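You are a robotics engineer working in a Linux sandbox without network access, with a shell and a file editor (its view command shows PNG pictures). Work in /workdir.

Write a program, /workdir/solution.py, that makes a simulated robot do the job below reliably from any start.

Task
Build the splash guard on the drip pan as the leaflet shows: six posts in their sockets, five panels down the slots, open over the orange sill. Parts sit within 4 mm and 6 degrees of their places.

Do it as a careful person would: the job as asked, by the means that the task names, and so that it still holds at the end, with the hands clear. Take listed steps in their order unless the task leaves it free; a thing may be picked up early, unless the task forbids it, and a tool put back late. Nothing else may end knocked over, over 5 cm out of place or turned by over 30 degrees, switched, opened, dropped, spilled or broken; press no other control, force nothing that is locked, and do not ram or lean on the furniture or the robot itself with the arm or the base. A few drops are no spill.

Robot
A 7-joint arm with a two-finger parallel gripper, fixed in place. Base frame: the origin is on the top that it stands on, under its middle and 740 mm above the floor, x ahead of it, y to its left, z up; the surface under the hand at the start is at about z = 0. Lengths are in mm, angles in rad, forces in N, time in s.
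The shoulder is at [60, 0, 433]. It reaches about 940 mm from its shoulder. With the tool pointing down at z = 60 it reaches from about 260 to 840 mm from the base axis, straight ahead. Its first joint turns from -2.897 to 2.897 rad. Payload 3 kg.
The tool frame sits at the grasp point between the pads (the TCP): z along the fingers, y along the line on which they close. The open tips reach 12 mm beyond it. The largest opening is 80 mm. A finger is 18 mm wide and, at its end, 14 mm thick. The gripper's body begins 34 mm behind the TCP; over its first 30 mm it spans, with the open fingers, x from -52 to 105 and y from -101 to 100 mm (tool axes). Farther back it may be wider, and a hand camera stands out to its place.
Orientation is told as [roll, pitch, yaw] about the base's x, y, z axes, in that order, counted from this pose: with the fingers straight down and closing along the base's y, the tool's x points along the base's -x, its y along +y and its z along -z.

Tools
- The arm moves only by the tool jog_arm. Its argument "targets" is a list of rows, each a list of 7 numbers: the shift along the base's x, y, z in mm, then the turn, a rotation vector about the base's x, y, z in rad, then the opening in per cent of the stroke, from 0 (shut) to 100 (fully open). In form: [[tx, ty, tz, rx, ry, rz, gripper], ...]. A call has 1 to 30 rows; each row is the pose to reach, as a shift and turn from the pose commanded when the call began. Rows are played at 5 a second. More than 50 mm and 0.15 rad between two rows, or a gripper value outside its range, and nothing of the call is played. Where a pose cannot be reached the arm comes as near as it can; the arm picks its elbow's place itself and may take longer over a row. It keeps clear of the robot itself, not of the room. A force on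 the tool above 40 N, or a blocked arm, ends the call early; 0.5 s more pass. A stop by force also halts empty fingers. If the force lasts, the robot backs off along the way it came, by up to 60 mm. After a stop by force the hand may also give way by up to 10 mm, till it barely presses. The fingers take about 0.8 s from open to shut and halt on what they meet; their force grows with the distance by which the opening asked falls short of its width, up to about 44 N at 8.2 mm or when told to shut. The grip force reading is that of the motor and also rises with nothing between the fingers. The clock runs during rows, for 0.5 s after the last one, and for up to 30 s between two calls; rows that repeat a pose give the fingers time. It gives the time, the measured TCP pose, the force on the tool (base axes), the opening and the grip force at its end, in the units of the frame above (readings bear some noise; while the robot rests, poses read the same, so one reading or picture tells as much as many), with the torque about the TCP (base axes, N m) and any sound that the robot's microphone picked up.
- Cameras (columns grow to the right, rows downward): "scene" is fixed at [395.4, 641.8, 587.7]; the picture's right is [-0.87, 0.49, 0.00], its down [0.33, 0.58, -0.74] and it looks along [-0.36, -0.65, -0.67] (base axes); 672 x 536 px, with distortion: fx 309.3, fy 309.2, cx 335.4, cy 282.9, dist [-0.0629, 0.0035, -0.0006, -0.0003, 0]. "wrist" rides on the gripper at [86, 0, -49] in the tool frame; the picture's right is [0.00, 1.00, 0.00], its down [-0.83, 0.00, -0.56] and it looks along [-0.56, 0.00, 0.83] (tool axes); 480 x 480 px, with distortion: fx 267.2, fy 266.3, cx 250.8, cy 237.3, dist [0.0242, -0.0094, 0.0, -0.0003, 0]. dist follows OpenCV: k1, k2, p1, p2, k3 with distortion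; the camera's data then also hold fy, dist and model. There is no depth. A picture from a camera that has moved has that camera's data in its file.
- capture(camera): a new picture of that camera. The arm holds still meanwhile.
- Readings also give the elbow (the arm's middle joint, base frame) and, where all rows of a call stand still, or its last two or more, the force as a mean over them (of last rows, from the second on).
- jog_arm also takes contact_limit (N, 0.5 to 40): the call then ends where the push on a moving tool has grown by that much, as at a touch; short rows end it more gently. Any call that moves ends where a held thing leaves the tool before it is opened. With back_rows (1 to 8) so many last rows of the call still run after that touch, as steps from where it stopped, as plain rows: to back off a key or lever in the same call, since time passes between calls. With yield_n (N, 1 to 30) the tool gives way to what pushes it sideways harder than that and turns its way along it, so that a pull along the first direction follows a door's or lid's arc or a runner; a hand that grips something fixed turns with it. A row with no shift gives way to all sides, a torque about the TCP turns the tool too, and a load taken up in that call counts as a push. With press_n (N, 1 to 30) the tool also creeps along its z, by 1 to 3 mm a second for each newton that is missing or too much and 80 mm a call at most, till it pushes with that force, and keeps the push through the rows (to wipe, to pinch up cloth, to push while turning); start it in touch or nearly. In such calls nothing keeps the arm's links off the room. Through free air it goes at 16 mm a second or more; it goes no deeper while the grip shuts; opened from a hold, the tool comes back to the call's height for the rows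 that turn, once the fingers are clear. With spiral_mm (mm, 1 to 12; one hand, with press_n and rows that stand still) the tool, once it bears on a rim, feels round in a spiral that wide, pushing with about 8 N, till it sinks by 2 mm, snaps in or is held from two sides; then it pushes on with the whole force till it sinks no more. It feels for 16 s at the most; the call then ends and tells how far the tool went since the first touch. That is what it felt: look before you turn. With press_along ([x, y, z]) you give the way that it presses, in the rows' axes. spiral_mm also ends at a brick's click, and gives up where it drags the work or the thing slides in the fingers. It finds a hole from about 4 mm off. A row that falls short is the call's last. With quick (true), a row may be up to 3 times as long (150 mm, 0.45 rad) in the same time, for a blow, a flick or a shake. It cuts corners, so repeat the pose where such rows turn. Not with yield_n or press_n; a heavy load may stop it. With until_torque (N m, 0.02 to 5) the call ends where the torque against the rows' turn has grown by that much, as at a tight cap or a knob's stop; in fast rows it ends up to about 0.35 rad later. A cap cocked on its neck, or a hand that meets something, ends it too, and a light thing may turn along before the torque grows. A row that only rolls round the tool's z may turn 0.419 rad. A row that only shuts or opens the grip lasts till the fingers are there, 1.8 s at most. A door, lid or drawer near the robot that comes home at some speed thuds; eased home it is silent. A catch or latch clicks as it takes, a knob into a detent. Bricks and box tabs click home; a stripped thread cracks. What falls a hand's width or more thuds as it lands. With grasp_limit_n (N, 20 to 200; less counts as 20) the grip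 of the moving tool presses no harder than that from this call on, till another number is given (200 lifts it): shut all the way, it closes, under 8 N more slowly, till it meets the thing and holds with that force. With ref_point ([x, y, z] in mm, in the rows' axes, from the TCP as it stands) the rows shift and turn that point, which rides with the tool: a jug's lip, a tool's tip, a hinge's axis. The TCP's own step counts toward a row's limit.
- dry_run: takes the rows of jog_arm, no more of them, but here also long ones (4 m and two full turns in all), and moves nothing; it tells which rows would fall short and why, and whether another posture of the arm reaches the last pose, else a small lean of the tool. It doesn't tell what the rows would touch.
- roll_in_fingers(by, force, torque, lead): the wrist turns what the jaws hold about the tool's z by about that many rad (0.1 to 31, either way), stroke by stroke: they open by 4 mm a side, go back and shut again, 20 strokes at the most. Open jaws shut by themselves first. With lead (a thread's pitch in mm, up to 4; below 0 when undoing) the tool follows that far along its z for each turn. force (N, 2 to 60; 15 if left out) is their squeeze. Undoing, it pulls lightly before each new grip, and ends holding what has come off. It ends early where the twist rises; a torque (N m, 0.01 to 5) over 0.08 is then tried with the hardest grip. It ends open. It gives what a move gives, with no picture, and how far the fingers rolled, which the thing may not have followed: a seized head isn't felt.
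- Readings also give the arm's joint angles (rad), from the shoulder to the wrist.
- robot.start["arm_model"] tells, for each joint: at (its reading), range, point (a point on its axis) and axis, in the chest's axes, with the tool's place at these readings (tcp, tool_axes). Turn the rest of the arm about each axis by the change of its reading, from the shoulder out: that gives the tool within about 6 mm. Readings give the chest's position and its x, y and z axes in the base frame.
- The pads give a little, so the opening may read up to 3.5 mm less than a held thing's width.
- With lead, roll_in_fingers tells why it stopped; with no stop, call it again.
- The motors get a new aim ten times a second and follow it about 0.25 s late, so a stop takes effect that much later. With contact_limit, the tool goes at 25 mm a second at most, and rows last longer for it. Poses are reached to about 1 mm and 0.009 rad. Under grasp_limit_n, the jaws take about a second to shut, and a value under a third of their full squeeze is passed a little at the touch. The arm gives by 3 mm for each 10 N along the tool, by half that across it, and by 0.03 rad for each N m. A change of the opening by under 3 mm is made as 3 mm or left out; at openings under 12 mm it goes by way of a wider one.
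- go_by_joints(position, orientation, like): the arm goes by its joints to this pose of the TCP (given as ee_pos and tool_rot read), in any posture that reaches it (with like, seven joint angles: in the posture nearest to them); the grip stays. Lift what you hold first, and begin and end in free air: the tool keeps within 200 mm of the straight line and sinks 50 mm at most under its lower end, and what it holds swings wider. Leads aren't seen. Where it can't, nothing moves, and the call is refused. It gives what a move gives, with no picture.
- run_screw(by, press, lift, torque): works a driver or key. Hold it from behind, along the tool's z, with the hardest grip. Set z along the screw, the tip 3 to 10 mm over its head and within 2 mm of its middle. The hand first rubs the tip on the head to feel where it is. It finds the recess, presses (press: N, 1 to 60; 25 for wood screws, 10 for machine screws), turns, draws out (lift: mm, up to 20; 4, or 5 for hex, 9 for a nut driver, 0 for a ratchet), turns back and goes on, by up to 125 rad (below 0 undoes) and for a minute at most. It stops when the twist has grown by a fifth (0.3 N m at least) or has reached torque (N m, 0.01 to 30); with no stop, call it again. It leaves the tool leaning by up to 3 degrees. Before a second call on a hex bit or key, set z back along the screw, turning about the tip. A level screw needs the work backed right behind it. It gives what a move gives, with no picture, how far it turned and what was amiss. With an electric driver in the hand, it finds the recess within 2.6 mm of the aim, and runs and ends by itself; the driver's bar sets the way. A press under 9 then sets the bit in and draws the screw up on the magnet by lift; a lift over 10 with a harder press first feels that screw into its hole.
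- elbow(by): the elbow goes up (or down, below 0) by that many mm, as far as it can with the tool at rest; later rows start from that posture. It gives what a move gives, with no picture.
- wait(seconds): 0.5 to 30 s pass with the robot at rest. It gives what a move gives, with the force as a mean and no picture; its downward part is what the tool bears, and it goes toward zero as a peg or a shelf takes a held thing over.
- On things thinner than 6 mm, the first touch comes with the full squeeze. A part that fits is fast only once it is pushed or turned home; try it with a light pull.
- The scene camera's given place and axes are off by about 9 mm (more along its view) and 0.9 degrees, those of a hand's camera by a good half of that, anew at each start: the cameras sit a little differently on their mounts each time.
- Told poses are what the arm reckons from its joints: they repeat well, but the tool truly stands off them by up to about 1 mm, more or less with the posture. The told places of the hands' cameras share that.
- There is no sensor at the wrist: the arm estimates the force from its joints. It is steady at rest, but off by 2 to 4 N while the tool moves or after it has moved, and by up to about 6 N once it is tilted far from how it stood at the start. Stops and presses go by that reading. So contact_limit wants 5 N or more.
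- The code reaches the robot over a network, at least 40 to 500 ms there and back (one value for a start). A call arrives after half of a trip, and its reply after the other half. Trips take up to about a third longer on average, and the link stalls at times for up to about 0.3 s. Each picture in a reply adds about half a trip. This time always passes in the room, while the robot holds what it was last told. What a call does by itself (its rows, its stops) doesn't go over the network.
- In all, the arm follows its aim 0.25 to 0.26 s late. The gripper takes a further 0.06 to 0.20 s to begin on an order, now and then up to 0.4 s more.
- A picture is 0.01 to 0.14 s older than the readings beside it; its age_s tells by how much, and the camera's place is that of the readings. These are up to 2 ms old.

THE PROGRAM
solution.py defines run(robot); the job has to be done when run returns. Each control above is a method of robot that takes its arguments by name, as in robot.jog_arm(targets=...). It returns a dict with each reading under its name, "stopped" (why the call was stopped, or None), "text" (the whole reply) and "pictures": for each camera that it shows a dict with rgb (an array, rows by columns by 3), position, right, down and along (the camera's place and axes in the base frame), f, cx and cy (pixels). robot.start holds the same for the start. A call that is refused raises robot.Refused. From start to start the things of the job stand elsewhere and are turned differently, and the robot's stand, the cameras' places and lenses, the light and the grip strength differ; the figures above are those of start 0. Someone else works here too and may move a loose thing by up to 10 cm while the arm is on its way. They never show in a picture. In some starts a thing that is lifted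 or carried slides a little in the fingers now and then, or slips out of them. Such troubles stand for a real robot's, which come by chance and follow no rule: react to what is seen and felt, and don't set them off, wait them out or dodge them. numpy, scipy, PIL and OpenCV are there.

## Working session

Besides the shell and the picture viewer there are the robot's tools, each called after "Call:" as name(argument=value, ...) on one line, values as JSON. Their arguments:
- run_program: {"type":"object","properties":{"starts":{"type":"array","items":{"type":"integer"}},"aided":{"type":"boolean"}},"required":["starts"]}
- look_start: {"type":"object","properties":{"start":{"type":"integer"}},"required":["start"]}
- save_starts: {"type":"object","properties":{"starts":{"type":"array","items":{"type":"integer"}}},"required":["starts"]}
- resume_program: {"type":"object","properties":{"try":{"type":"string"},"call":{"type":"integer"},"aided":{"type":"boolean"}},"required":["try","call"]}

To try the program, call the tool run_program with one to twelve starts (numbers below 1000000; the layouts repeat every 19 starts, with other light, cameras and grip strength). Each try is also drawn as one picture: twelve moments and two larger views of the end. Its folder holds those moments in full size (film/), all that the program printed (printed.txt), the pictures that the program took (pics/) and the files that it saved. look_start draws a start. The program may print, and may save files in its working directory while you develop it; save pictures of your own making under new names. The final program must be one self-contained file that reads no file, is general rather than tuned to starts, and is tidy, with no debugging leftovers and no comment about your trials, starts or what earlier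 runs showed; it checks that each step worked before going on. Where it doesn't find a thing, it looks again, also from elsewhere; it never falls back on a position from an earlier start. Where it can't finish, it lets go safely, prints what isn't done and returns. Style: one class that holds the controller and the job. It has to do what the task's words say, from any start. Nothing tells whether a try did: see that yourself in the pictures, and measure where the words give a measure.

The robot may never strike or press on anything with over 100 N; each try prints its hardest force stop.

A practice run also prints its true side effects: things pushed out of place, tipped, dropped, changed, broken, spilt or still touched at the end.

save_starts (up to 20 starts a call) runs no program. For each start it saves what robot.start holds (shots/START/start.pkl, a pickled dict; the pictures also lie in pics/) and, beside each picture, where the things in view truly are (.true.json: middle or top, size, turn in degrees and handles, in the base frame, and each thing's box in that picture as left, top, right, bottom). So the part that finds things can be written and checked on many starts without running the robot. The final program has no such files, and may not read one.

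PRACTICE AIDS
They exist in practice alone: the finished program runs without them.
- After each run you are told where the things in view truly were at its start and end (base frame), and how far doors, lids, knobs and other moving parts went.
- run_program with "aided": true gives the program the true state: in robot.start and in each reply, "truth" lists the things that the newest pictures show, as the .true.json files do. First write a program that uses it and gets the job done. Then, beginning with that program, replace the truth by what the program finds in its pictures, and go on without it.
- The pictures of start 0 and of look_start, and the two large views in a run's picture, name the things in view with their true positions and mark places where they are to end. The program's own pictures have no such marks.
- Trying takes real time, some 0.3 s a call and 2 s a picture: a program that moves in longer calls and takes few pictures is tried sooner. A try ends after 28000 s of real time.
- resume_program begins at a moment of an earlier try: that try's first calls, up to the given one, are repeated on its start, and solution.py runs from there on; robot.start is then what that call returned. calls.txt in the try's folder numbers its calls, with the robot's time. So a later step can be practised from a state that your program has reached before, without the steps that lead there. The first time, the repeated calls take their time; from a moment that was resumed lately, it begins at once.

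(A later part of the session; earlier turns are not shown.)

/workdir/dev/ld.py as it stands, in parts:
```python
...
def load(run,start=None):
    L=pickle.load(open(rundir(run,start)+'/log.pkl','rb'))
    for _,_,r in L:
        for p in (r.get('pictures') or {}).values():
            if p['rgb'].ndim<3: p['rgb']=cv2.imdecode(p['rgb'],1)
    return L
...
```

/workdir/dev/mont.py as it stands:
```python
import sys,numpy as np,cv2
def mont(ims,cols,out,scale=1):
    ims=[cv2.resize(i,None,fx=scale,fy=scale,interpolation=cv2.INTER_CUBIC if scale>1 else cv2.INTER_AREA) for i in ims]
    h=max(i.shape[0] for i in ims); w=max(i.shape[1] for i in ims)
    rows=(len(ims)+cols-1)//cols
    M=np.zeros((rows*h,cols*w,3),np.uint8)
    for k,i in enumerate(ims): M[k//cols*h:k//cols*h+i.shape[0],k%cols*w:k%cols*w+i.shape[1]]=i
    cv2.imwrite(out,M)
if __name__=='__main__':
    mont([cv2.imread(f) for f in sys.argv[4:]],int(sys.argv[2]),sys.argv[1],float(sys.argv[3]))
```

Call:
run_program(starts=[125,126,127,128,129,130,131,132,133,134,135,138], aided=true)

```text
start 125: the program ran to its end; ended at 527 s after 281 calls; force stops 0; side effects: none; picture: runs/056_start125/film.png
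truly, at the start (base frame, mm): hexagonal drip pan middle [529.0, 83.0, 27.0], turned -135.0 degrees; slotted corner post middle [755.0, 380.0, 60.0], turned -135.0 degrees; slotted corner post middle [709.0, 334.0, 60.0], turned -110.0 degrees; slotted corner post middle [663.0, 288.0, 60.0], turned -85.0 degrees; slotted corner post middle [819.0, 317.0, 60.0], turned -60.0 degrees; slotted corner post middle [773.0, 271.0, 60.0], turned -35.0 degrees; slotted corner post middle [727.0, 225.0, 60.0], turned -10.0 degrees; guard panel middle [246.0, -58.0, 48.0], turned -135.0 degrees; guard panel middle [280.0, -92.0, 48.0], turned -135.0 degrees; guard panel middle [314.0, -126.0, 48.0], turned -135.0 degrees; guard panel middle [348.0, -160.0, 48.0], turned -135.0 degrees; guard panel middle [382.0, -194.0, 48.0], turned -135.0 degrees; splash guard kit board middle [529.0, 83.0, 14.0], turned -135.0 degrees; splash guard leaflet middle [718.0, -106.0, 133.0], turned -135.0 degrees
truly, at the end (base frame, mm): hexagonal drip pan middle [530.0, 85.0, 27.0], turned -135.0 degrees; slotted corner post middle [400.0, 119.0, 66.0], turned 45.0 degrees; slotted corner post middle [435.0, -11.0, 66.0], turned 105.0 degrees; slotted corner post middle [566.0, -45.0, 66.0], turned 165.0 degrees; slotted corner post middle [494.0, 215.0, 66.0], turned -135.0 degrees; slotted corner post middle [625.0, 181.0, 66.0], turned -75.0 degrees; slotted corner post middle [661.0, 51.0, 66.0], turned -15.0 degrees; guard panel middle [500.0, -29.0, 72.0], turned 165.0 degrees; guard panel middle [561.0, 198.0, 72.0], turned -15.0 degrees; guard panel middle [418.0, 54.0, 72.0], turned -75.0 degrees; guard panel middle [643.0, 115.0, 72.0], turned -75.0 degrees; guard panel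 middle [613.0, 2.0, 72.0], turned -134.0 degrees; splash guard kit board middle [529.0, 83.0, 14.0], turned -135.0 degrees; splash guard leaflet middle [718.0, -106.0, 133.0], turned -135.0 degrees

start 126: the program ran to its end; ended at 428 s after 249 calls; force stops 0; side effects: none; picture: runs/056_start126/film.png
truly, at the start (base frame, mm): hexagonal drip pan middle [494.0, 64.0, 27.0], turned 33.0 degrees; slotted corner post middle [755.0, 380.0, 60.0], turned -135.0 degrees; slotted corner post middle [709.0, 334.0, 60.0], turned -110.0 degrees; slotted corner post middle [663.0, 288.0, 60.0], turned -85.0 degrees; slotted corner post middle [819.0, 317.0, 60.0], turned -60.0 degrees; slotted corner post middle [773.0, 271.0, 60.0], turned -35.0 degrees; slotted corner post middle [727.0, 225.0, 60.0], turned -10.0 degrees; guard panel middle [246.0, -58.0, 48.0], turned -135.0 degrees; guard panel middle [280.0, -92.0, 48.0], turned -135.0 degrees; guard panel middle [314.0, -126.0, 48.0], turned -135.0 degrees; guard panel middle [348.0, -160.0, 48.0], turned -135.0 degrees; guard panel middle [382.0, -194.0, 48.0], turned -135.0 degrees; splash guard leaflet middle [718.0, -106.0, 133.0], turned -135.0 degrees; splash guard kit board middle [529.0, 83.0, 14.0], turned -135.0 degrees
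truly, at the end (base frame, mm): hexagonal drip pan middle [495.0, 65.0, 27.0], turned 33.0 degrees; slotted corner post middle [489.0, 200.0, 66.0], turned -148.0 degrees; slotted corner post middle [608.0, 138.0, 66.0], turned 153.0 degrees; slotted corner post middle [614.0, 3.0, 66.0], turned -147.0 degrees; slotted corner post middle [375.0, 128.0, 66.0], turned 153.0 degrees; slotted corner post middle [381.0, -7.0, 66.0], turned -147.0 degrees; slotted corner post middle [501.0, -69.0, 66.0], turned -87.0 degrees; guard panel middle [431.0, 164.0, 72.0], turned -147.0 degrees; guard panel middle [548.0, 170.0, 72.0], turned -27.0 degrees; guard panel middle [378.0, 61.0, 72.0], turned -87.0 degrees; guard panel middle [442.0, -39.0, 72.0], turned 153.0 degrees; guard panel middle [611.0, 70.0, 72.0], turned -87.0 degrees; splash guard kit board middle [529.0, 83.0, 14.0], turned -135.0 degrees; splash guard leaflet middle [718.0, -106.0, 133.0], turned -135.0 degrees

start 127: the program ran to its end; ended at 1073 s after 542 calls; force stops 0; side effects: none; picture: runs/056_start127/film.png
truly, at the start (base frame, mm): hexagonal drip pan middle [497.0, 153.0, 27.0], turned 52.0 degrees; slotted corner post middle [755.0, 380.0, 60.0], turned -135.0 degrees; slotted corner post middle [709.0, 335.0, 60.0], turned -110.0 degrees; slotted corner post middle [663.0, 289.0, 60.0], turned -85.0 degrees; slotted corner post middle [819.0, 317.0, 60.0], turned -60.0 degrees; slotted corner post middle [773.0, 271.0, 60.0], turned -35.0 degrees; slotted corner post middle [727.0, 225.0, 60.0], turned -10.0 degrees; guard panel middle [246.0, -58.0, 48.0], turned -135.0 degrees; guard panel middle [280.0, -92.0, 48.0], turned -135.0 degrees; guard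 panel middle [314.0, -126.0, 48.0], turned -135.0 degrees; guard panel middle [348.0, -160.0, 48.0], turned -135.0 degrees; guard panel middle [382.0, -194.0, 48.0], turned -135.0 degrees; splash guard kit board middle [529.0, 83.0, 14.0], turned -135.0 degrees
truly, at the end (base frame, mm): hexagonal drip pan middle [512.0, 132.0, 27.0], turned 55.0 degrees; slotted corner post middle [377.0, 144.0, 66.0], turned 55.0 degrees; slotted corner post middle [435.0, 22.0, 66.0], turned -125.0 degrees; slotted corner post middle [569.0, 10.0, 66.0], turned 175.0 degrees; slotted corner post middle [454.0, 255.0, 66.0], turned -125.0 degrees; slotted corner post middle [589.0, 243.0, 66.0], turned -65.0 degrees; slotted corner post middle [646.0, 121.0, 66.0], turned -5.0 degrees; guard panel middle [406.0, 84.0, 72.0], turned -65.0 degrees; guard panel middle [618.0, 182.0, 72.0], turned -65.0 degrees; guard panel middle [501.0, 16.0, 72.0], turned -5.0 degrees; guard panel middle [375.0, -182.0, 48.0], turned -132.0 degrees; guard panel middle [394.0, -199.0, 58.0], turned -132.0 degrees; splash guard leaflet middle [729.0, -112.0, 133.0], turned -132.0 degrees; splash guard kit board middle [545.0, 67.0, 14.0], turned -132.0 degrees

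start 128: the program ran to its end; ended at 575 s after 333 calls; force stops 0; side effects: none; picture: runs/056_start128/film.png
truly, at the start (base frame, mm): hexagonal drip pan middle [384.0, 73.0, 27.0], turned -54.0 degrees; slotted corner post middle [685.0, 310.0, 60.0], turned -135.0 degrees; slotted corner post middle [639.0, 264.0, 60.0], turned -110.0 degrees; slotted corner post middle [593.0, 218.0, 60.0], turned -85.0 degrees; slotted corner post middle [748.0, 246.0, 60.0], turned -60.0 degrees; slotted corner post middle [702.0, 200.0, 60.0], turned -35.0 degrees; slotted corner post middle [656.0, 154.0, 60.0], turned -10.0 degrees; guard panel middle [175.0, -129.0, 48.0], turned -135.0 degrees; guard panel middle [209.0, -163.0, 48.0], turned -135.0 degrees; guard panel middle [243.0, -197.0, 48.0], turned -135.0 degrees; guard panel middle [277.0, -231.0, 48.0], turned -135.0 degrees; guard panel middle [311.0, -265.0, 48.0], turned -135.0 degrees; splash guard kit board middle [458.0, 13.0, 14.0], turned -135.0 degrees; splash guard leaflet middle [647.0, -177.0, 133.0], turned -135.0 degrees
truly, at the end (base frame, mm): hexagonal drip pan middle [382.0, 79.0, 27.0], turned -54.0 degrees; slotted corner post middle [248.0, 65.0, 66.0], turned 66.0 degrees; slotted corner post middle [326.0, -45.0, 66.0], turned 6.0 degrees; slotted corner post middle [461.0, -31.0, 66.0], turned -174.0 degrees; slotted corner post middle [303.0, 188.0, 66.0], turned -114.0 degrees; slotted corner post middle [437.0, 202.0, 66.0], turned -54.0 degrees; slotted corner post middle [516.0, 92.0, 66.0], turned 6.0 degrees; guard panel middle [477.0, 146.0, 72.0], turned -54.0 degrees; guard panel middle [369.0, 195.0, 72.0], turned 6.0 degrees; guard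 panel middle [275.0, 125.0, 72.0], turned -114.0 degrees; guard panel middle [393.0, -38.0, 72.0], turned -174.0 degrees; guard panel middle [489.0, 30.0, 72.0], turned -114.0 degrees; splash guard kit board middle [458.0, 13.0, 14.0], turned -135.0 degrees; splash guard leaflet middle [647.0, -177.0, 133.0], turned -135.0 degrees

start 129: the program ran to its end; ended at 1366 s after 685 calls; force stops 0; side effects: none; picture: runs/056_start129/film.png
truly, at the start (base frame, mm): hexagonal drip pan middle [487.0, 165.0, 27.0], turned 123.0 degrees; slotted corner post middle [755.0, 380.0, 60.0], turned -135.0 degrees; slotted corner post middle [709.0, 334.0, 60.0], turned -110.0 degrees; slotted corner post middle [663.0, 288.0, 60.0], turned -85.0 degrees; slotted corner post middle [819.0, 317.0, 60.0], turned -60.0 degrees; slotted corner post middle [773.0, 271.0, 60.0], turned -35.0 degrees; slotted corner post middle [727.0, 225.0, 60.0], turned -10.0 degrees; guard panel middle [246.0, -58.0, 48.0], turned -135.0 degrees; guard panel middle [280.0, -92.0, 48.0], turned -135.0 degrees; guard panel middle [314.0, -126.0, 48.0], turned -135.0 degrees; guard panel middle [348.0, -160.0, 48.0], turned -135.0 degrees; guard panel middle [382.0, -194.0, 48.0], turned -135.0 degrees; splash guard kit board middle [529.0, 83.0, 14.0], turned -135.0 degrees
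truly, at the end (base frame, mm): hexagonal drip pan middle [487.0, 166.0, 27.0], turned 122.0 degrees; slotted corner post middle [352.0, 160.0, 66.0], turned 62.0 degrees; slotted corner post middle [424.0, 46.0, 66.0], turned -117.0 degrees; slotted corner post middle [559.0, 52.0, 66.0], turned -177.0 degrees; slotted corner post middle [415.0, 280.0, 66.0], turned -118.0 degrees; slotted corner post middle [549.0, 286.0, 66.0], turned -57.0 degrees; slotted corner post middle [622.0, 172.0, 66.0], turned 2.0 degrees; guard panel middle [481.0, 283.0, 72.0], turned 2.0 degrees; guard panel middle [388.0, 103.0, 72.0], turned -58.0 degrees; guard panel middle [492.0, 49.0, 72.0], turned 2.0 degrees; guard panel middle [591.0, 113.0, 77.0], turned -117.0 degrees; guard panel middle [537.0, 139.0, 26.0], turned -72.0 degrees; splash guard kit board middle [529.0, 83.0, 14.0], turned -135.0 degrees

start 130: the program ran to its end; ended at 451 s after 280 calls; force stops 0; side effects: none; picture: runs/056_start130/film.png
truly, at the start (base frame, mm): hexagonal drip pan middle [433.0, -197.0, 27.0], turned 87.0 degrees; slotted corner post middle [803.0, -265.0, 60.0], turned 180.0 degrees; slotted corner post middle [738.0, -265.0, 60.0], turned -155.0 degrees; slotted corner post middle [673.0, -265.0, 60.0], turned -130.0 degrees; slotted corner post middle [803.0, -355.0, 60.0], turned -105.0 degrees; slotted corner post middle [738.0, -355.0, 60.0], turned -80.0 degrees; slotted corner post middle [673.0, -355.0, 60.0], turned -55.0 degrees; guard panel middle [133.0, -215.0, 48.0], turned 180.0 degrees; guard panel middle [133.0, -263.0, 48.0], turned 180.0 degrees; guard panel middle [133.0, -311.0, 48.0], turned 180.0 degrees; guard panel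 middle [133.0, -359.0, 48.0], turned 180.0 degrees; guard panel middle [133.0, -407.0, 48.0], turned 180.0 degrees; splash guard kit board middle [433.0, -315.0, 14.0], turned 180.0 degrees
truly, at the end (base frame, mm): hexagonal drip pan middle [436.0, -190.0, 27.0], turned 88.0 degrees; slotted corner post middle [322.0, -118.0, 66.0], turned 28.0 degrees; slotted corner post middle [316.0, -253.0, 66.0], turned -152.0 degrees; slotted corner post middle [430.0, -325.0, 66.0], turned 147.0 degrees; slotted corner post middle [442.0, -55.0, 66.0], turned 88.0 degrees; slotted corner post middle [555.0, -128.0, 66.0], turned -92.0 degrees; slotted corner post middle [550.0, -263.0, 66.0], turned -32.0 degrees; guard panel middle [381.0, -87.0, 72.0], turned -152.0 degrees; guard panel middle [319.0, -185.0, 72.0], turned -92.0 degrees; guard panel middle [498.0, -91.0, 72.0], turned -33.0 degrees; guard panel middle [373.0, -289.0, 72.0], turned -32.0 degrees; guard panel middle [491.0, -294.0, 72.0], turned -152.0 degrees; splash guard kit board middle [433.0, -315.0, 14.0], turned 180.0 degrees; splash guard leaflet middle [433.0, -583.0, 133.0], turned 180.0 degrees

start 131: the program ran to its end; ended at 590 s after 344 calls; force stops 0; side effects: none; picture: runs/056_start131/film.png
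truly, at the start (base frame, mm): hexagonal drip pan middle [479.0, 174.0, 27.0], turned -67.0 degrees; slotted corner post middle [755.0, 380.0, 60.0], turned -135.0 degrees; slotted corner post middle [709.0, 335.0, 60.0], turned -110.0 degrees; slotted corner post middle [663.0, 289.0, 60.0], turned -85.0 degrees; slotted corner post middle [819.0, 317.0, 60.0], turned -60.0 degrees; slotted corner post middle [773.0, 271.0, 60.0], turned -35.0 degrees; slotted corner post middle [727.0, 225.0, 60.0], turned -10.0 degrees; guard panel middle [246.0, -58.0, 48.0], turned -135.0 degrees; guard panel middle [280.0, -92.0, 48.0], turned -135.0 degrees; guard panel middle [314.0, -126.0, 48.0], turned -135.0 degrees; guard panel middle [348.0, -160.0, 48.0], turned -135.0 degrees; guard panel middle [382.0, -194.0, 48.0], turned -135.0 degrees; splash guard leaflet middle [718.0, -106.0, 133.0], turned -135.0 degrees
truly, at the end (base frame, mm): hexagonal drip pan middle [472.0, 178.0, 27.0], turned -67.0 degrees; slotted corner post middle [339.0, 194.0, 66.0], turned 53.0 degrees; slotted corner post middle [391.0, 70.0, 66.0], turned 112.0 degrees; slotted corner post middle [525.0, 54.0, 66.0], turned 173.0 degrees; slotted corner post middle [420.0, 302.0, 66.0], turned -127.0 degrees; slotted corner post middle [554.0, 286.0, 66.0], turned -67.0 degrees; slotted corner post middle [606.0, 162.0, 66.0], turned -7.0 degrees; guard panel middle [380.0, 249.0, 72.0], turned 53.0 degrees; guard panel middle [488.0, 294.0, 72.0], turned -7.0 degrees; guard panel middle [581.0, 223.0, 72.0], turned -67.0 degrees; guard panel middle [459.0, 62.0, 72.0], turned -7.0 degrees; guard panel middle [565.0, 107.0, 72.0], turned -127.0 degrees; splash guard kit board middle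 [529.0, 82.0, 14.0], turned -135.0 degrees

start 132: the program ran to its end; ended at 340 s after 244 calls; force stops 0; side effects: none; picture: runs/056_start132/film.png
truly, at the start (base frame, mm): hexagonal drip pan middle [451.0, -285.0, 27.0], turned 110.0 degrees; slotted corner post middle [788.0, -262.0, 60.0], turned -180.0 degrees; slotted corner post middle [723.0, -262.0, 60.0], turned -155.0 degrees; slotted corner post middle [658.0, -262.0, 60.0], turned -130.0 degrees; slotted corner post middle [788.0, -352.0, 60.0], turned -105.0 degrees; slotted corner post middle [723.0, -352.0, 60.0], turned -80.0 degrees; slotted corner post middle [658.0, -352.0, 60.0], turned -55.0 degrees; guard panel middle [118.0, -214.0, 48.0], turned -180.0 degrees; guard panel middle [118.0, -262.0, 48.0], turned -180.0 degrees; guard panel middle [118.0, -310.0, 48.0], turned -180.0 degrees; guard panel middle [118.0, -358.0, 48.0], turned -180.0 degrees; guard panel middle [118.0, -406.0, 48.0], turned -180.0 degrees; splash guard kit board middle [418.0, -313.0, 14.0], turned -180.0 degrees
truly, at the end (base frame, mm): hexagonal drip pan middle [451.0, -285.0, 27.0], turned 110.0 degrees; slotted corner post middle [539.0, -182.0, 66.0], turned 170.0 degrees; slotted corner post middle [584.0, -309.0, 66.0], turned -130.0 degrees; slotted corner post middle [497.0, -412.0, 66.0], turned 170.0 degrees; slotted corner post middle [406.0, -158.0, 66.0], turned 110.0 degrees; slotted corner post middle [319.0, -262.0, 66.0], turned -70.0 degrees; slotted corner post middle [364.0, -388.0, 66.0], turned -130.0 degrees; guard panel middle [473.0, -170.0, 72.0], turned 170.0 degrees; guard panel middle [363.0, -210.0, 72.0], turned -130.0 degrees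; guard panel middle [341.0, -325.0, 72.0], turned -70.0 degrees; guard panel middle [541.0, -361.0, 72.0], turned -130.0 degrees; guard panel middle [431.0, -401.0, 72.0], turned 170.0 degrees; splash guard kit board middle [418.0, -313.0, 14.0], turned -180.0 degrees; splash guard leaflet middle [433.0, -583.0, 133.0], turned 180.0 degrees

start 133: the program ran to its end; ended at 796 s after 441 calls; force stops 1, the hardest at 70 N; side effects: none; picture: runs/056_start133/film.png
truly, at the start (base frame, mm): hexagonal drip pan middle [407.0, -234.0, 27.0], turned -12.0 degrees; slotted corner post middle [803.0, -265.0, 60.0], turned 180.0 degrees; slotted corner post middle [738.0, -265.0, 60.0], turned -155.0 degrees; slotted corner post middle [673.0, -265.0, 60.0], turned -130.0 degrees; slotted corner post middle [803.0, -355.0, 60.0], turned -105.0 degrees; slotted corner post middle [738.0, -355.0, 60.0], turned -80.0 degrees; slotted corner post middle [673.0, -355.0, 60.0], turned -55.0 degrees; guard panel middle [133.0, -215.0, 48.0], turned 180.0 degrees; guard panel middle [133.0, -263.0, 48.0], turned 180.0 degrees; guard panel middle [133.0, -311.0, 48.0], turned 180.0 degrees; guard panel middle [133.0, -359.0, 48.0], turned 180.0 degrees; guard panel middle [133.0, -407.0, 48.0], turned 180.0 degrees; splash guard leaflet middle [433.0, -583.0, 133.0], turned 180.0 degrees; splash guard kit board middle [433.0, -315.0, 14.0], turned 180.0 degrees
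truly, at the end (base frame, mm): hexagonal drip pan middle [409.0, -225.0, 27.0], turned -12.0 degrees; slotted corner post middle [500.0, -124.0, 66.0], turned 168.0 degrees; slotted corner post middle [542.0, -253.0, 66.0], turned 108.0 degrees; slotted corner post middle [452.0, -353.0, 66.0], turned 168.0 degrees; slotted corner post middle [367.0, -97.0, 66.0], turned 108.0 degrees; slotted corner post middle [277.0, -198.0, 66.0], turned 168.0 degrees; slotted corner post middle [320.0, -326.0, 66.0], turned -132.0 degrees; guard panel middle [521.0, -189.0, 72.0], turned -72.0 degrees; guard panel middle [321.0, -148.0, 72.0], turned -132.0 degrees; guard panel middle [299.0, -262.0, 72.0], turned 109.0 degrees; guard panel middle [433.0, -110.0, 72.0], turned -12.0 degrees; guard panel middle [497.0, -303.0, 72.0], turned -132.0 degrees; splash guard kit board middle [433.0, -315.0, 14.0], turned 180.0 degrees; splash guard leaflet middle [433.0, -583.0, 133.0], turned 180.0 degrees

start 134: the program ran to its end; ended at 401 s after 279 calls; force stops 0; side effects: none; picture: runs/056_start134/film.png
truly, at the start (base frame, mm): hexagonal drip pan middle [335.0, -214.0, 27.0], turned -20.0 degrees; slotted corner post middle [703.0, -265.0, 60.0], turned 180.0 degrees; slotted corner post middle [638.0, -265.0, 60.0], turned -155.0 degrees; slotted corner post middle [573.0, -265.0, 60.0], turned -130.0 degrees; slotted corner post middle [703.0, -355.0, 60.0], turned -105.0 degrees; slotted corner post middle [638.0, -355.0, 60.0], turned -80.0 degrees; slotted corner post middle [573.0, -355.0, 60.0], turned -55.0 degrees; guard panel middle [33.0, -215.0, 48.0], turned 180.0 degrees; guard panel middle [33.0, -263.0, 48.0], turned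 180.0 degrees; guard panel middle [33.0, -311.0, 48.0], turned 180.0 degrees; guard panel middle [33.0, -359.0, 48.0], turned 180.0 degrees; guard panel middle [33.0, -407.0, 48.0], turned 180.0 degrees; splash guard kit board middle [333.0, -315.0, 14.0], turned 180.0 degrees; splash guard leaflet middle [333.0, -583.0, 133.0], turned 180.0 degrees
truly, at the end (base frame, mm): hexagonal drip pan middle [335.0, -214.0, 27.0], turned -20.0 degrees; slotted corner post middle [439.0, -127.0, 66.0], turned 160.0 degrees; slotted corner post middle [462.0, -260.0, 66.0], turned -140.0 degrees; slotted corner post middle [359.0, -346.0, 66.0], turned 160.0 degrees; slotted corner post middle [312.0, -81.0, 66.0], turned 100.0 degrees; slotted corner post middle [209.0, -168.0, 66.0], turned 160.0 degrees; slotted corner post middle [232.0, -301.0, 66.0], turned -140.0 degrees; guard panel middle [374.0, -104.0, 72.0], turned 160.0 degrees; guard panel middle [260.0, -124.0, 72.0], turned 40.0 degrees; guard panel middle [451.0, -194.0, 72.0], turned -80.0 degrees; guard panel middle [220.0, -235.0, 72.0], turned 100.0 degrees; guard panel middle [411.0, -303.0, 72.0], turned -140.0 degrees; splash guard kit board middle [333.0, -315.0, 14.0], turned 180.0 degrees

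start 135: the program ran to its end; ended at 418 s after 281 calls; force stops 0; side effects: none; picture: runs/056_start135/film.png
truly, at the start (base frame, mm): hexagonal drip pan middle [361.0, -56.0, 27.0], turned -59.0 degrees; slotted corner post middle [614.0, 239.0, 60.0], turned -135.0 degrees; slotted corner post middle [568.0, 193.0, 60.0], turned -110.0 degrees; slotted corner post middle [522.0, 147.0, 60.0], turned -85.0 degrees; slotted corner post middle [677.0, 175.0, 60.0], turned -60.0 degrees; slotted corner post middle [631.0, 129.0, 60.0], turned -35.0 degrees; slotted corner post middle [585.0, 83.0, 60.0], turned -10.0 degrees; guard panel middle [105.0, -199.0, 48.0], turned -135.0 degrees; guard panel middle [139.0, -233.0, 48.0], turned -135.0 degrees; guard panel middle [172.0, -267.0, 48.0], turned -135.0 degrees; guard panel middle [206.0, -301.0, 48.0], turned -135.0 degrees; guard panel middle [240.0, -335.0, 48.0], turned -135.0 degrees; splash guard kit board middle [387.0, -58.0, 14.0], turned -135.0 degrees; splash guard leaflet middle [577.0, -247.0, 133.0], turned -135.0 degrees
truly, at the end (base frame, mm): hexagonal drip pan middle [362.0, -55.0, 27.0], turned -58.0 degrees; slotted corner post middle [227.0, -59.0, 66.0], turned 62.0 degrees; slotted corner post middle [297.0, -174.0, 66.0], turned 2.0 degrees; slotted corner post middle [432.0, -170.0, 66.0], turned -179.0 degrees; slotted corner post middle [291.0, 60.0, 66.0], turned -119.0 degrees; slotted corner post middle [426.0, 64.0, 66.0], turned -58.0 degrees; slotted corner post middle [497.0, -52.0, 66.0], turned -118.0 degrees; guard panel middle [462.0, 6.0, 72.0], turned -59.0 degrees; guard panel middle [358.0, 62.0, 72.0], turned 2.0 degrees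; guard panel middle [364.0, -172.0, 72.0], turned -178.0 degrees; guard panel middle [259.0, 1.0, 72.0], turned 62.0 degrees; guard panel middle [464.0, -112.0, 72.0], turned -119.0 degrees; splash guard kit board middle [387.0, -58.0, 14.0], turned -135.0 degrees; splash guard leaflet middle [577.0, -247.0, 133.0], turned -135.0 degrees

start 138: the program ran to its end; ended at 1321 s after 681 calls; force stops 0; side effects: none; picture: runs/056_start138/film.png
truly, at the start (base frame, mm): hexagonal drip pan middle [335.0, -185.0, 27.0], turned 97.0 degrees; slotted corner post middle [703.0, -265.0, 60.0], turned 180.0 degrees; slotted corner post middle [638.0, -265.0, 60.0], turned -155.0 degrees; slotted corner post middle [573.0, -265.0, 60.0], turned -130.0 degrees; slotted corner post middle [703.0, -355.0, 60.0], turned -105.0 degrees; slotted corner post middle [638.0, -355.0, 60.0], turned -80.0 degrees; slotted corner post middle [573.0, -355.0, 60.0], turned -55.0 degrees; guard panel middle [33.0, -215.0, 48.0], turned 180.0 degrees; guard panel middle [33.0, -263.0, 48.0], turned 180.0 degrees; guard panel middle [33.0, -311.0, 48.0], turned 180.0 degrees; guard panel middle [33.0, -359.0, 48.0], turned 180.0 degrees; guard panel middle [33.0, -407.0, 48.0], turned 180.0 degrees; splash guard leaflet middle [333.0, -583.0, 133.0], turned 180.0 degrees; splash guard kit board middle [333.0, -315.0, 14.0], turned 180.0 degrees
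truly, at the end (base frame, mm): hexagonal drip pan middle [332.0, -210.0, 27.0], turned 100.0 degrees; slotted corner post middle [435.0, -123.0, 66.0], turned 160.0 degrees; slotted corner post middle [459.0, -256.0, 66.0], turned -140.0 degrees; slotted corner post middle [355.0, -343.0, 66.0], turned 160.0 degrees; slotted corner post middle [308.0, -78.0, 66.0], turned 100.0 degrees; slotted corner post middle [205.0, -164.0, 66.0], turned 40.0 degrees; slotted corner post middle [228.0, -297.0, 66.0], turned 100.0 degrees; guard panel middle [216.0, -232.0, 72.0], turned -80.0 degrees; guard panel middle [408.0, -299.0, 72.0], turned -140.0 degrees; guard panel middle [293.0, -321.0, 72.0], turned 160.0 degrees; guard panel middle [35.0, -394.0, 48.0], turned -177.0 degrees; guard panel middle [39.0, -419.0, 58.0], turned -177.0 degrees; splash guard leaflet middle [336.0, -594.0, 133.0], turned -177.0 degrees; splash guard kit board middle [335.0, -338.0, 14.0], turned -177.0 degrees
```

```bash
cd /workdir; sh dev/br.sh 056_start127 056_start138 056_start129 056_start133 | cut -c1-260; for s in 125 126 128 130 131 132 134 135; do sh dev/br.sh 056_start$s | grep -o "=== .*\|DROP.*\|Setback.*\|pinch@.*\|drag@.*" | tr '\n' ' '; echo; done
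```

```text
=== 056_start127
s6; s6; 36o 54o 73o 92o 111o 130o s5; DROP ('panel', 0) [70. -4.  6.]
s3; 176a 196a 214a s1; Setback: stopped in row 8: the force on the tool changed by as much as was asked; the commanded pose now lies 
s1; Setback: stopped in row 7: the force on the tool changed by as much as was asked; the commanded pose now lies 
s1; f@251 364 -172 64 47 1 45 0.94 T 366 -175 58; f@257 364 -173 62 47 1 44 0.95 T 366 -175 58; Setback: the panel is not in the fingers.
s0; f@286 368 -176 61 48 1 45 0.98 T 369 -178 58; f@292 367 -175 62 47 1 45 0.94 T 369 -178 58; Setback: the panel is not in the fingers.
s0; f@319 369 -180 61 -48 -1 -134 0.98 T 370 -181 58; f@325 368 -178 62 -46 -1 -135 0.92 T 370 -181 58; Setback: the panel is not in the fingers.
s0; f@355 373 -182 61 46 1 46 0.92 T 374 -184 58; f@361 372 -182 61 -46 -1 -134 0.95 T 374 -184 58; Setback: the panel is not in the fingers.
s0; f@389 378 -183 62 46 1 47 0.94 T 379 -186 58; f@395 377 -184 61 46 1 46 0.96 T 379 -186 58; Setback: the panel is not in the fingers.
s0; f@419 382 -187 61 -46 -1 -133 0.93 T 384 -190 58; f@425 381 -188 60 -47 0 -132 0.95 T 384 -190 58; Setback: the panel is not in the fingers.
s0; f@450 389 -195 60 -47 -2 -133 0.95 T 390 -197 58; f@456 388 -194 62 47 0 47 0.92 T 390 -197 58; Setback: the panel is not in the fingers.
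s1; f@480 391 -196 63 46 0 48 0.94 T 394 -199 58; f@486 391 -196 62 -47 0 -132 0.93 T 394 -199 58; Setback: the panel is not in the fingers.
s1; locate_panel@508 [-0.0, 3.2, -0.0] [-0.0, -0.0, 0.0]
Setback: stopped in row 8: the force on the tool changed by as much as was asked; the commanded pose now lies 
s1; Setback: stopped in row 7: the force on the tool changed by as much as was asked; the commanded pose now lies 
put_back@524 done
Not done: not in place: panel 2, panel 3.
=== 056_start138
s6; s6; 35o 53o 71o fit_held@85 top [0.2, -0.0, -0.1] low [0.2, 0.1, -0.0] share 0.40 tilt 32 x 7
90o ODD 99 ['stopped in row 4: the held thing left the tool; the commanded pose is now the measured one']
Setback: stopped in row 4: the held thing left the tool; the commanded pose is now the measured one.
s2; 124o 142o s5; DROP ('panel', 0) [66. -5. 11.]
s3; 184a fit_held@197 top [-1.1, -0.2, 3.4] low [-0.0, 0.0, 3.4] share 0.57 tilt -0 x 0
insert@199 proud -2.8
202a 220a s2; locate_panel@227 [-0.0, 2.6, -0.0] [-0.0, -0.0, 0.0]
Setback: stopped in row 8: the force on the tool changed by as much as was asked; the commanded pose now lies 
s1; locate_panel@244 NONE
Setback: the panel does not stand as it seemed to.
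s0; f@312 450 -232 60 0 -80 -22 0.61 T; f@331 321 -51 72 0 80 131 0.69 T; f@344 319 -53 57 0 -88 102 0.56 T; f@358 440 -98 62 0 -82 -42 0.59 T; f@406 228 -268 63 0 86 157 0.56 T; f@412 228 -266 58 0 -86 -125 0.57 T; Setback: a post is not to be found.
s2; locate_panel@449 NONE
Setback: stopped in row 7: the force on the tool changed by as much as was asked; the commanded pose now lies 
s1; locate_panel@466 NONE
Setback: the panel is not in the fingers.
s2; f@484 34 -381 59 -48 0 179 0.98 T 34 -383 58; f@490 34 -380 62 -47 -1 180 0.94 T 34 -383 58; Setback: the panel is not in the fingers.
s2; f@509 34 -384 60 -47 -1 179 0.98 T 34 -386 58; f@515 34 -384 61 -47 -1 180 0.98 T 34 -386 58; Setback: the panel is not in the fingers.
s0; f@541 35 -392 59 -47 0 -180 0.96 T 34 -394 58; f@547 34 -391 61 47 -1 0 0.94 T 34 -394 58; Setback: the panel is not in the fingers.
s0; f@575 35 -400 59 -46 1 -178 0.95 T 36 -402 58; f@581 35 -399 60 47 0 1 0.97 T 36 -402 58; Setback: the panel is not in the fingers.
s0; f@605 35 -405 60 -46 -2 -179 0.93 T 36 -407 58; f@611 35 -404 62 47 1 1 0.95 T 36 -407 58; Setback: the panel is not in the fingers.
s0; f@634 35 -412 60 -47 -1 -178 0.94 T 37 -414 58; f@640 36 -411 62 -47 0 -178 0.96 T 37 -414 58; Setback: the panel is not in the fingers.
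s1; f@664 37 -418 60 -48 1 -178 0.92 T 39 -420 58; f@670 38 -418 60 48 -1 2 0.93 T 39 -420 58; Setback: stopped in row 9: the force on the tool changed by as much as was asked; the commanded pose now lies 
put_back@677 done
Not done: not in place: panel 1, panel 2.
=== 056_start129
s6; s6; 35o 53o 72o 91o 110o 129o s5; DROP ('panel', 0) [ 100. -305.  -57.]
s4; insert@170 proud 3.4
lower@178 press 5.2
lower@184 press 4.0
lower@190 press 5.3
lower@196 press 5.3
Setback: the panel does not go home.
s3; 227a 246a 265a s0; f@276 536 140 24 -5 4 108 0.79 T 537 139 26; f@282 536 139 27 -10 6 106 0.69 T 537 139 26; f@288 537 140 26 -4 6 107 0.64 T 537 139 26; f@303 536 140 25 6 -7 -73 0.82 T 537 139 26; f@309 538 138 29 -8 5 108 0.7 T 537 139 26; Setback: no 
s0; f@325 536 139 27 4 -2 -74 0.9 T 537 139 26; f@331 536 140 26 -6 6 107 0.87 T 537 139 26; Setback: no posture of the arm gets there.
s0; f@347 535 140 27 -4 5 107 0.89 T 537 139 26; f@353 538 140 26 -3 6 109 0.66 T 537 139 26; f@359 539 140 25 2 -4 -72 0.75 T 537 139 26; Setback: no posture of the arm gets there.
s0; f@375 537 139 26 -4 3 107 0.89 T 537 139 26; f@381 537 139 26 -5 6 108 0.65 T 537 139 26; f@387 537 139 26 7 -5 -72 0.63 T 537 139 26; f@455 536 138 27 3 -4 -74 0.9 T 537 139 26; f@461 536 139 26 -4 6 107 0.78 T 537 139 26; Setback: no posture of the arm g
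s0; f@478 536 139 24 4 -6 -73 0.88 T 537 139 26; f@484 537 140 25 3 -6 -72 0.87 T 537 139 26; Setback: no posture of the arm gets there.
s0; f@501 537 138 26 -4 2 106 0.9 T 537 139 26; f@507 535 139 26 6 -6 -72 0.88 T 537 139 26; Setback: no posture of the arm gets there.
s0; f@524 537 138 26 -2 3 107 0.87 T 537 139 26; f@530 538 140 25 1 -6 -72 0.89 T 537 139 26; Setback: no posture of the arm gets there.
s0; f@547 536 139 26 3 -4 -72 0.88 T 537 139 26; f@553 536 139 25 -4 6 108 0.89 T 537 139 26; Setback: no posture of the arm gets there.
s0; f@570 535 139 26 5 -5 -73 0.9 T 537 139 26; f@576 536 139 26 5 -5 -72 0.89 T 537 139 26; Setback: no posture of the arm gets there.
s0; f@593 538 139 24 0 -5 -72 0.9 T 537 139 26; f@599 536 138 26 2 -4 -71 0.87 T 537 139 26; Setback: no posture of the arm gets there.
s0; f@616 538 139 24 0 -5 -71 0.89 T 537 139 26; f@622 536 138 26 4 -4 -73 0.87 T 537 139 26; Setback: no posture of the arm gets there.
s0; f@639 536 139 26 -3 5 107 0.9 T 537 139 26; f@645 536 138 26 -5 4 107 0.86 T 537 139 26; Setback: no posture of the arm gets there.
put_back@648 done
Not done: not in place: panel 2.
=== 056_start133
s6; s6; 37o 55o ODD 63 ['stopped in row 4: the held thing left the tool; the commanded pose is now the measured one']
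Setback: stopped in row 4: the held thing left the tool; the commanded pose is now the measured one.
s4; 87o 106o 126o 146o s5; 168a DROP ('panel', 1) [100. -93. -50.]
s3; fit_held@195 top [-1.0, 1.6, -0.0] low [-1.1, 2.6, -0.0] share 0.54 tilt -0 x 0
204a 222a 241a s0; f@252 216 -311 24 -2 -12 -179 1.0 T 216 -311 23; f@258 216 -310 25 -1 12 0 1.0 T 216 -311 23; drag@264 w=0.0
s1; locate_panel@270 NONE
Setback: the panel does not stand as it seemed to.
s0; f@284 210 -301 26 -1 -12 -180 1.0 T 210 -301 24; f@291 211 -301 25 0 -13 -180 1.0 T 210 -301 24; drag@297 w=0.0
s1; locate_panel@303 NONE
Setback: the panel is not in the fingers.
s1; f@321 212 -300 25 0 13 0 1.0 T 212 -301 24; f@328 212 -300 25 0 -13 -180 1.0 T 212 -301 24; drag@335 w=0.0
s1; f@343 159 -343 28 1 -15 0 0.9 T 156 -343 26; f@349 156 -342 25 0 -14 -1 0.98 T 156 -343 26; drag@356 w=0.0
s0; f@367 158 -344 28 -2 -14 0 0.92 T 156 -345 26; f@373 158 -343 27 0 16 180 0.95 T 156 -345 26; drag@381 w=0.0
s1; f@390 148 -340 32 1 0 -179 1.0 T 148 -341 30; f@396 148 -341 31 1 0 1 1.0 T 148 -341 30; fit_held@410 top [2.6, 0.3, -2.7] low [2.7, 0.3, -2.6] share 0.69 tilt 0 x -0
pinch@410 w=79.2
insert@418 proud 41.3
lower@427 press 1.6
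Setback: the panel is not seen in its seat.
The splash guard is built.
=== 056_start125 DROP ('panel', 3) [73. -3.  8.] pinch@261 w=79.0 
=== 056_start126 DROP ('panel', 0) [60.  4. -2.] 
=== 056_start128 DROP ('panel', 3) [75. -2. 11.] Setback: the panel does not stand as it seemed to. Setback: the panel is not in the fingers. pinch@311 w=79.0 
=== 056_start130 DROP ('panel', 2) [68.  3. -3.] pinch@260 w=79.1 
=== 056_start131 Setback: stopped in row 4: the held thing left the tool; the commanded pose is now the measured one. Setback: stopped in row 4: the held thing left the tool; the commanded pose is now the measured one. DROP ('panel', 4) [ 86.  -3. -11.] drag@283 w=0.0 pinch@313 w=79.4 Setback: the panel is not seen in its seat. 
=== 056_start132 DROP ('panel', 4) [66. -8. -4.] 
=== 056_start134 DROP ('panel', 2) [72.  7. -9.] Setback: the panel does not stand as it seemed to. Setback: the panel does not stand as it seemed to. 
=== 056_start135 DROP ('panel', 0) [100. -63.  -0.] Setback: the elbow would touch the shelf. 
```

```bash
cd /workdir
cat > dev/calls.py <<'EOF'
exec(open('/workdir/dev/ld.py').read())
L=load(sys.argv[1],sys.argv[2])
for n,(name,kw,r) in enumerate(L):
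    if (len(sys.argv)>3 and int(sys.argv[3])<=n<=int(sys.argv[4])) or (len(sys.argv)==3 and r.get('stopped') and 'as was asked' not in r['stopped']):
        if 'ee_pos' in r: print(n,name,{k:v for k,v in kw.items() if k not in('targets','position','orientation','like')},np.round(r['ee_pos']),np.round(r['tool_rot'],2),'F',np.round(r['wrist_force']),'w',r['gripper_width'],'elb',np.round(r['elbow']),str(r['stopped'])[:60])
        else: print(n,name)
EOF
python3 dev/calls.py 56 133; python3 dev/calls.py 56 133 329 335; sh dev/br.sh 056_start135; grep -n -B3 -A3 "elbow would" runs/056_start135/printed.txt | cut -c1-200
```

```text
63 jog_arm {} [ 738. -265.  214.] [-0.    0.    2.53] F [ 0. -1. -2.] w 0.0 elb [ 324. -109.  591.] stopped in row 4: the held thing left the tool; the commande
334 jog_arm {'press_n': 9, 'press_along': [0, 0, -1]} [ 150. -347.   40.] [ 0. -0.  0.] F [ 1.  0. -1.] w 2.0 elb [ 341. -100.  566.] stopped in row 24: the force on the tool passed its limit at
329 go_by_joints {} [ 212. -300.  164.] [0. 0. 0.] F [ 1. -0. -3.] w 0.0 elb [250.  -2. 699.] None
330 dry_run
331 jog_arm {} [ 212. -300.   67.] [0. 0. 0.] F [-1. -1. -0.] w 0.0 elb [330. -43. 611.] None
332 jog_arm {'contact_limit': 6} [ 212. -300.   39.] [0. 0. 0.] F [1. 0. 0.] w 0.0 elb [345. -50. 584.] stopped in row 9: the force on the tool changed by as much a
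333 jog_arm {'contact_limit': 6} [ 212. -300.   39.] [0. 0. 0.] F [ 2. -1.  0.] w 0.0 elb [345. -50. 584.] stopped in row 2: the force on the tool changed by as much a
334 jog_arm {'press_n': 9, 'press_along': [0, 0, -1]} [ 150. -347.   40.] [ 0. -0.  0.] F [ 1.  0. -1.] w 2.0 elb [ 341. -100.  566.] stopped in row 24: the force on the tool passed its limit at
335 jog_arm {} [ 150. -346.  166.] [ 0. -0.  0.] F [ 1.  0. -2.] w 0.0 elb [277. -34. 674.] None
=== 056_start135
s6; s6; 36o 55o 75o 93o 112o 132o s5; DROP ('panel', 0) [100. -63.  -0.]
s5; fit_held@164 top [-3.1, -1.1, -0.4] low [-3.1, -1.1, -0.4] share 0.66 tilt -0 x -0
176a Setback: the elbow would touch the shelf.
s4; fit_held@202 top [-0.1, 0.1, -2.4] low [-0.4, -0.2, -2.5] share 0.71 tilt 14 x 34
207a insert@225 proud 27.9
lower@234 press 2.1
236a 256a 278a The splash guard is built.
233-  #179 jog t=255.6 p=[219.0, -288.7, 206.4] F=[0.7, 0.8, 1.3] w=26.0 q=[0.89, 0.78, -1.46, 2.87, 1.18, 0.56, -2.47] 
234-  #180 capture {'camera': 'wrist'}
235-locate_panel@180 [-0.0, -0.3, 0.0] [0.0, -0.0, -0.0]
236:Setback: the elbow would touch the shelf.
237-  #181 jog t=257.0 p=[219.1, -288.7, 214.6] F=[0.6, 0.4, 0.6] w=30.1 q=[0.93, 0.79, -1.5, 2.88, 1.15, 0.59, -2.45] 
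238-  #182 go_ t=259.2 p=[383.3, -93.0, 323.0] F=[0.8, -0.4, 0.4] w=30.1 q=[1.75, 1.09, -1.98, 2.78, 1.03, 1.25, -3.14] dq=0.03 
239-  #183 capture {'camera': 'wrist'}
```

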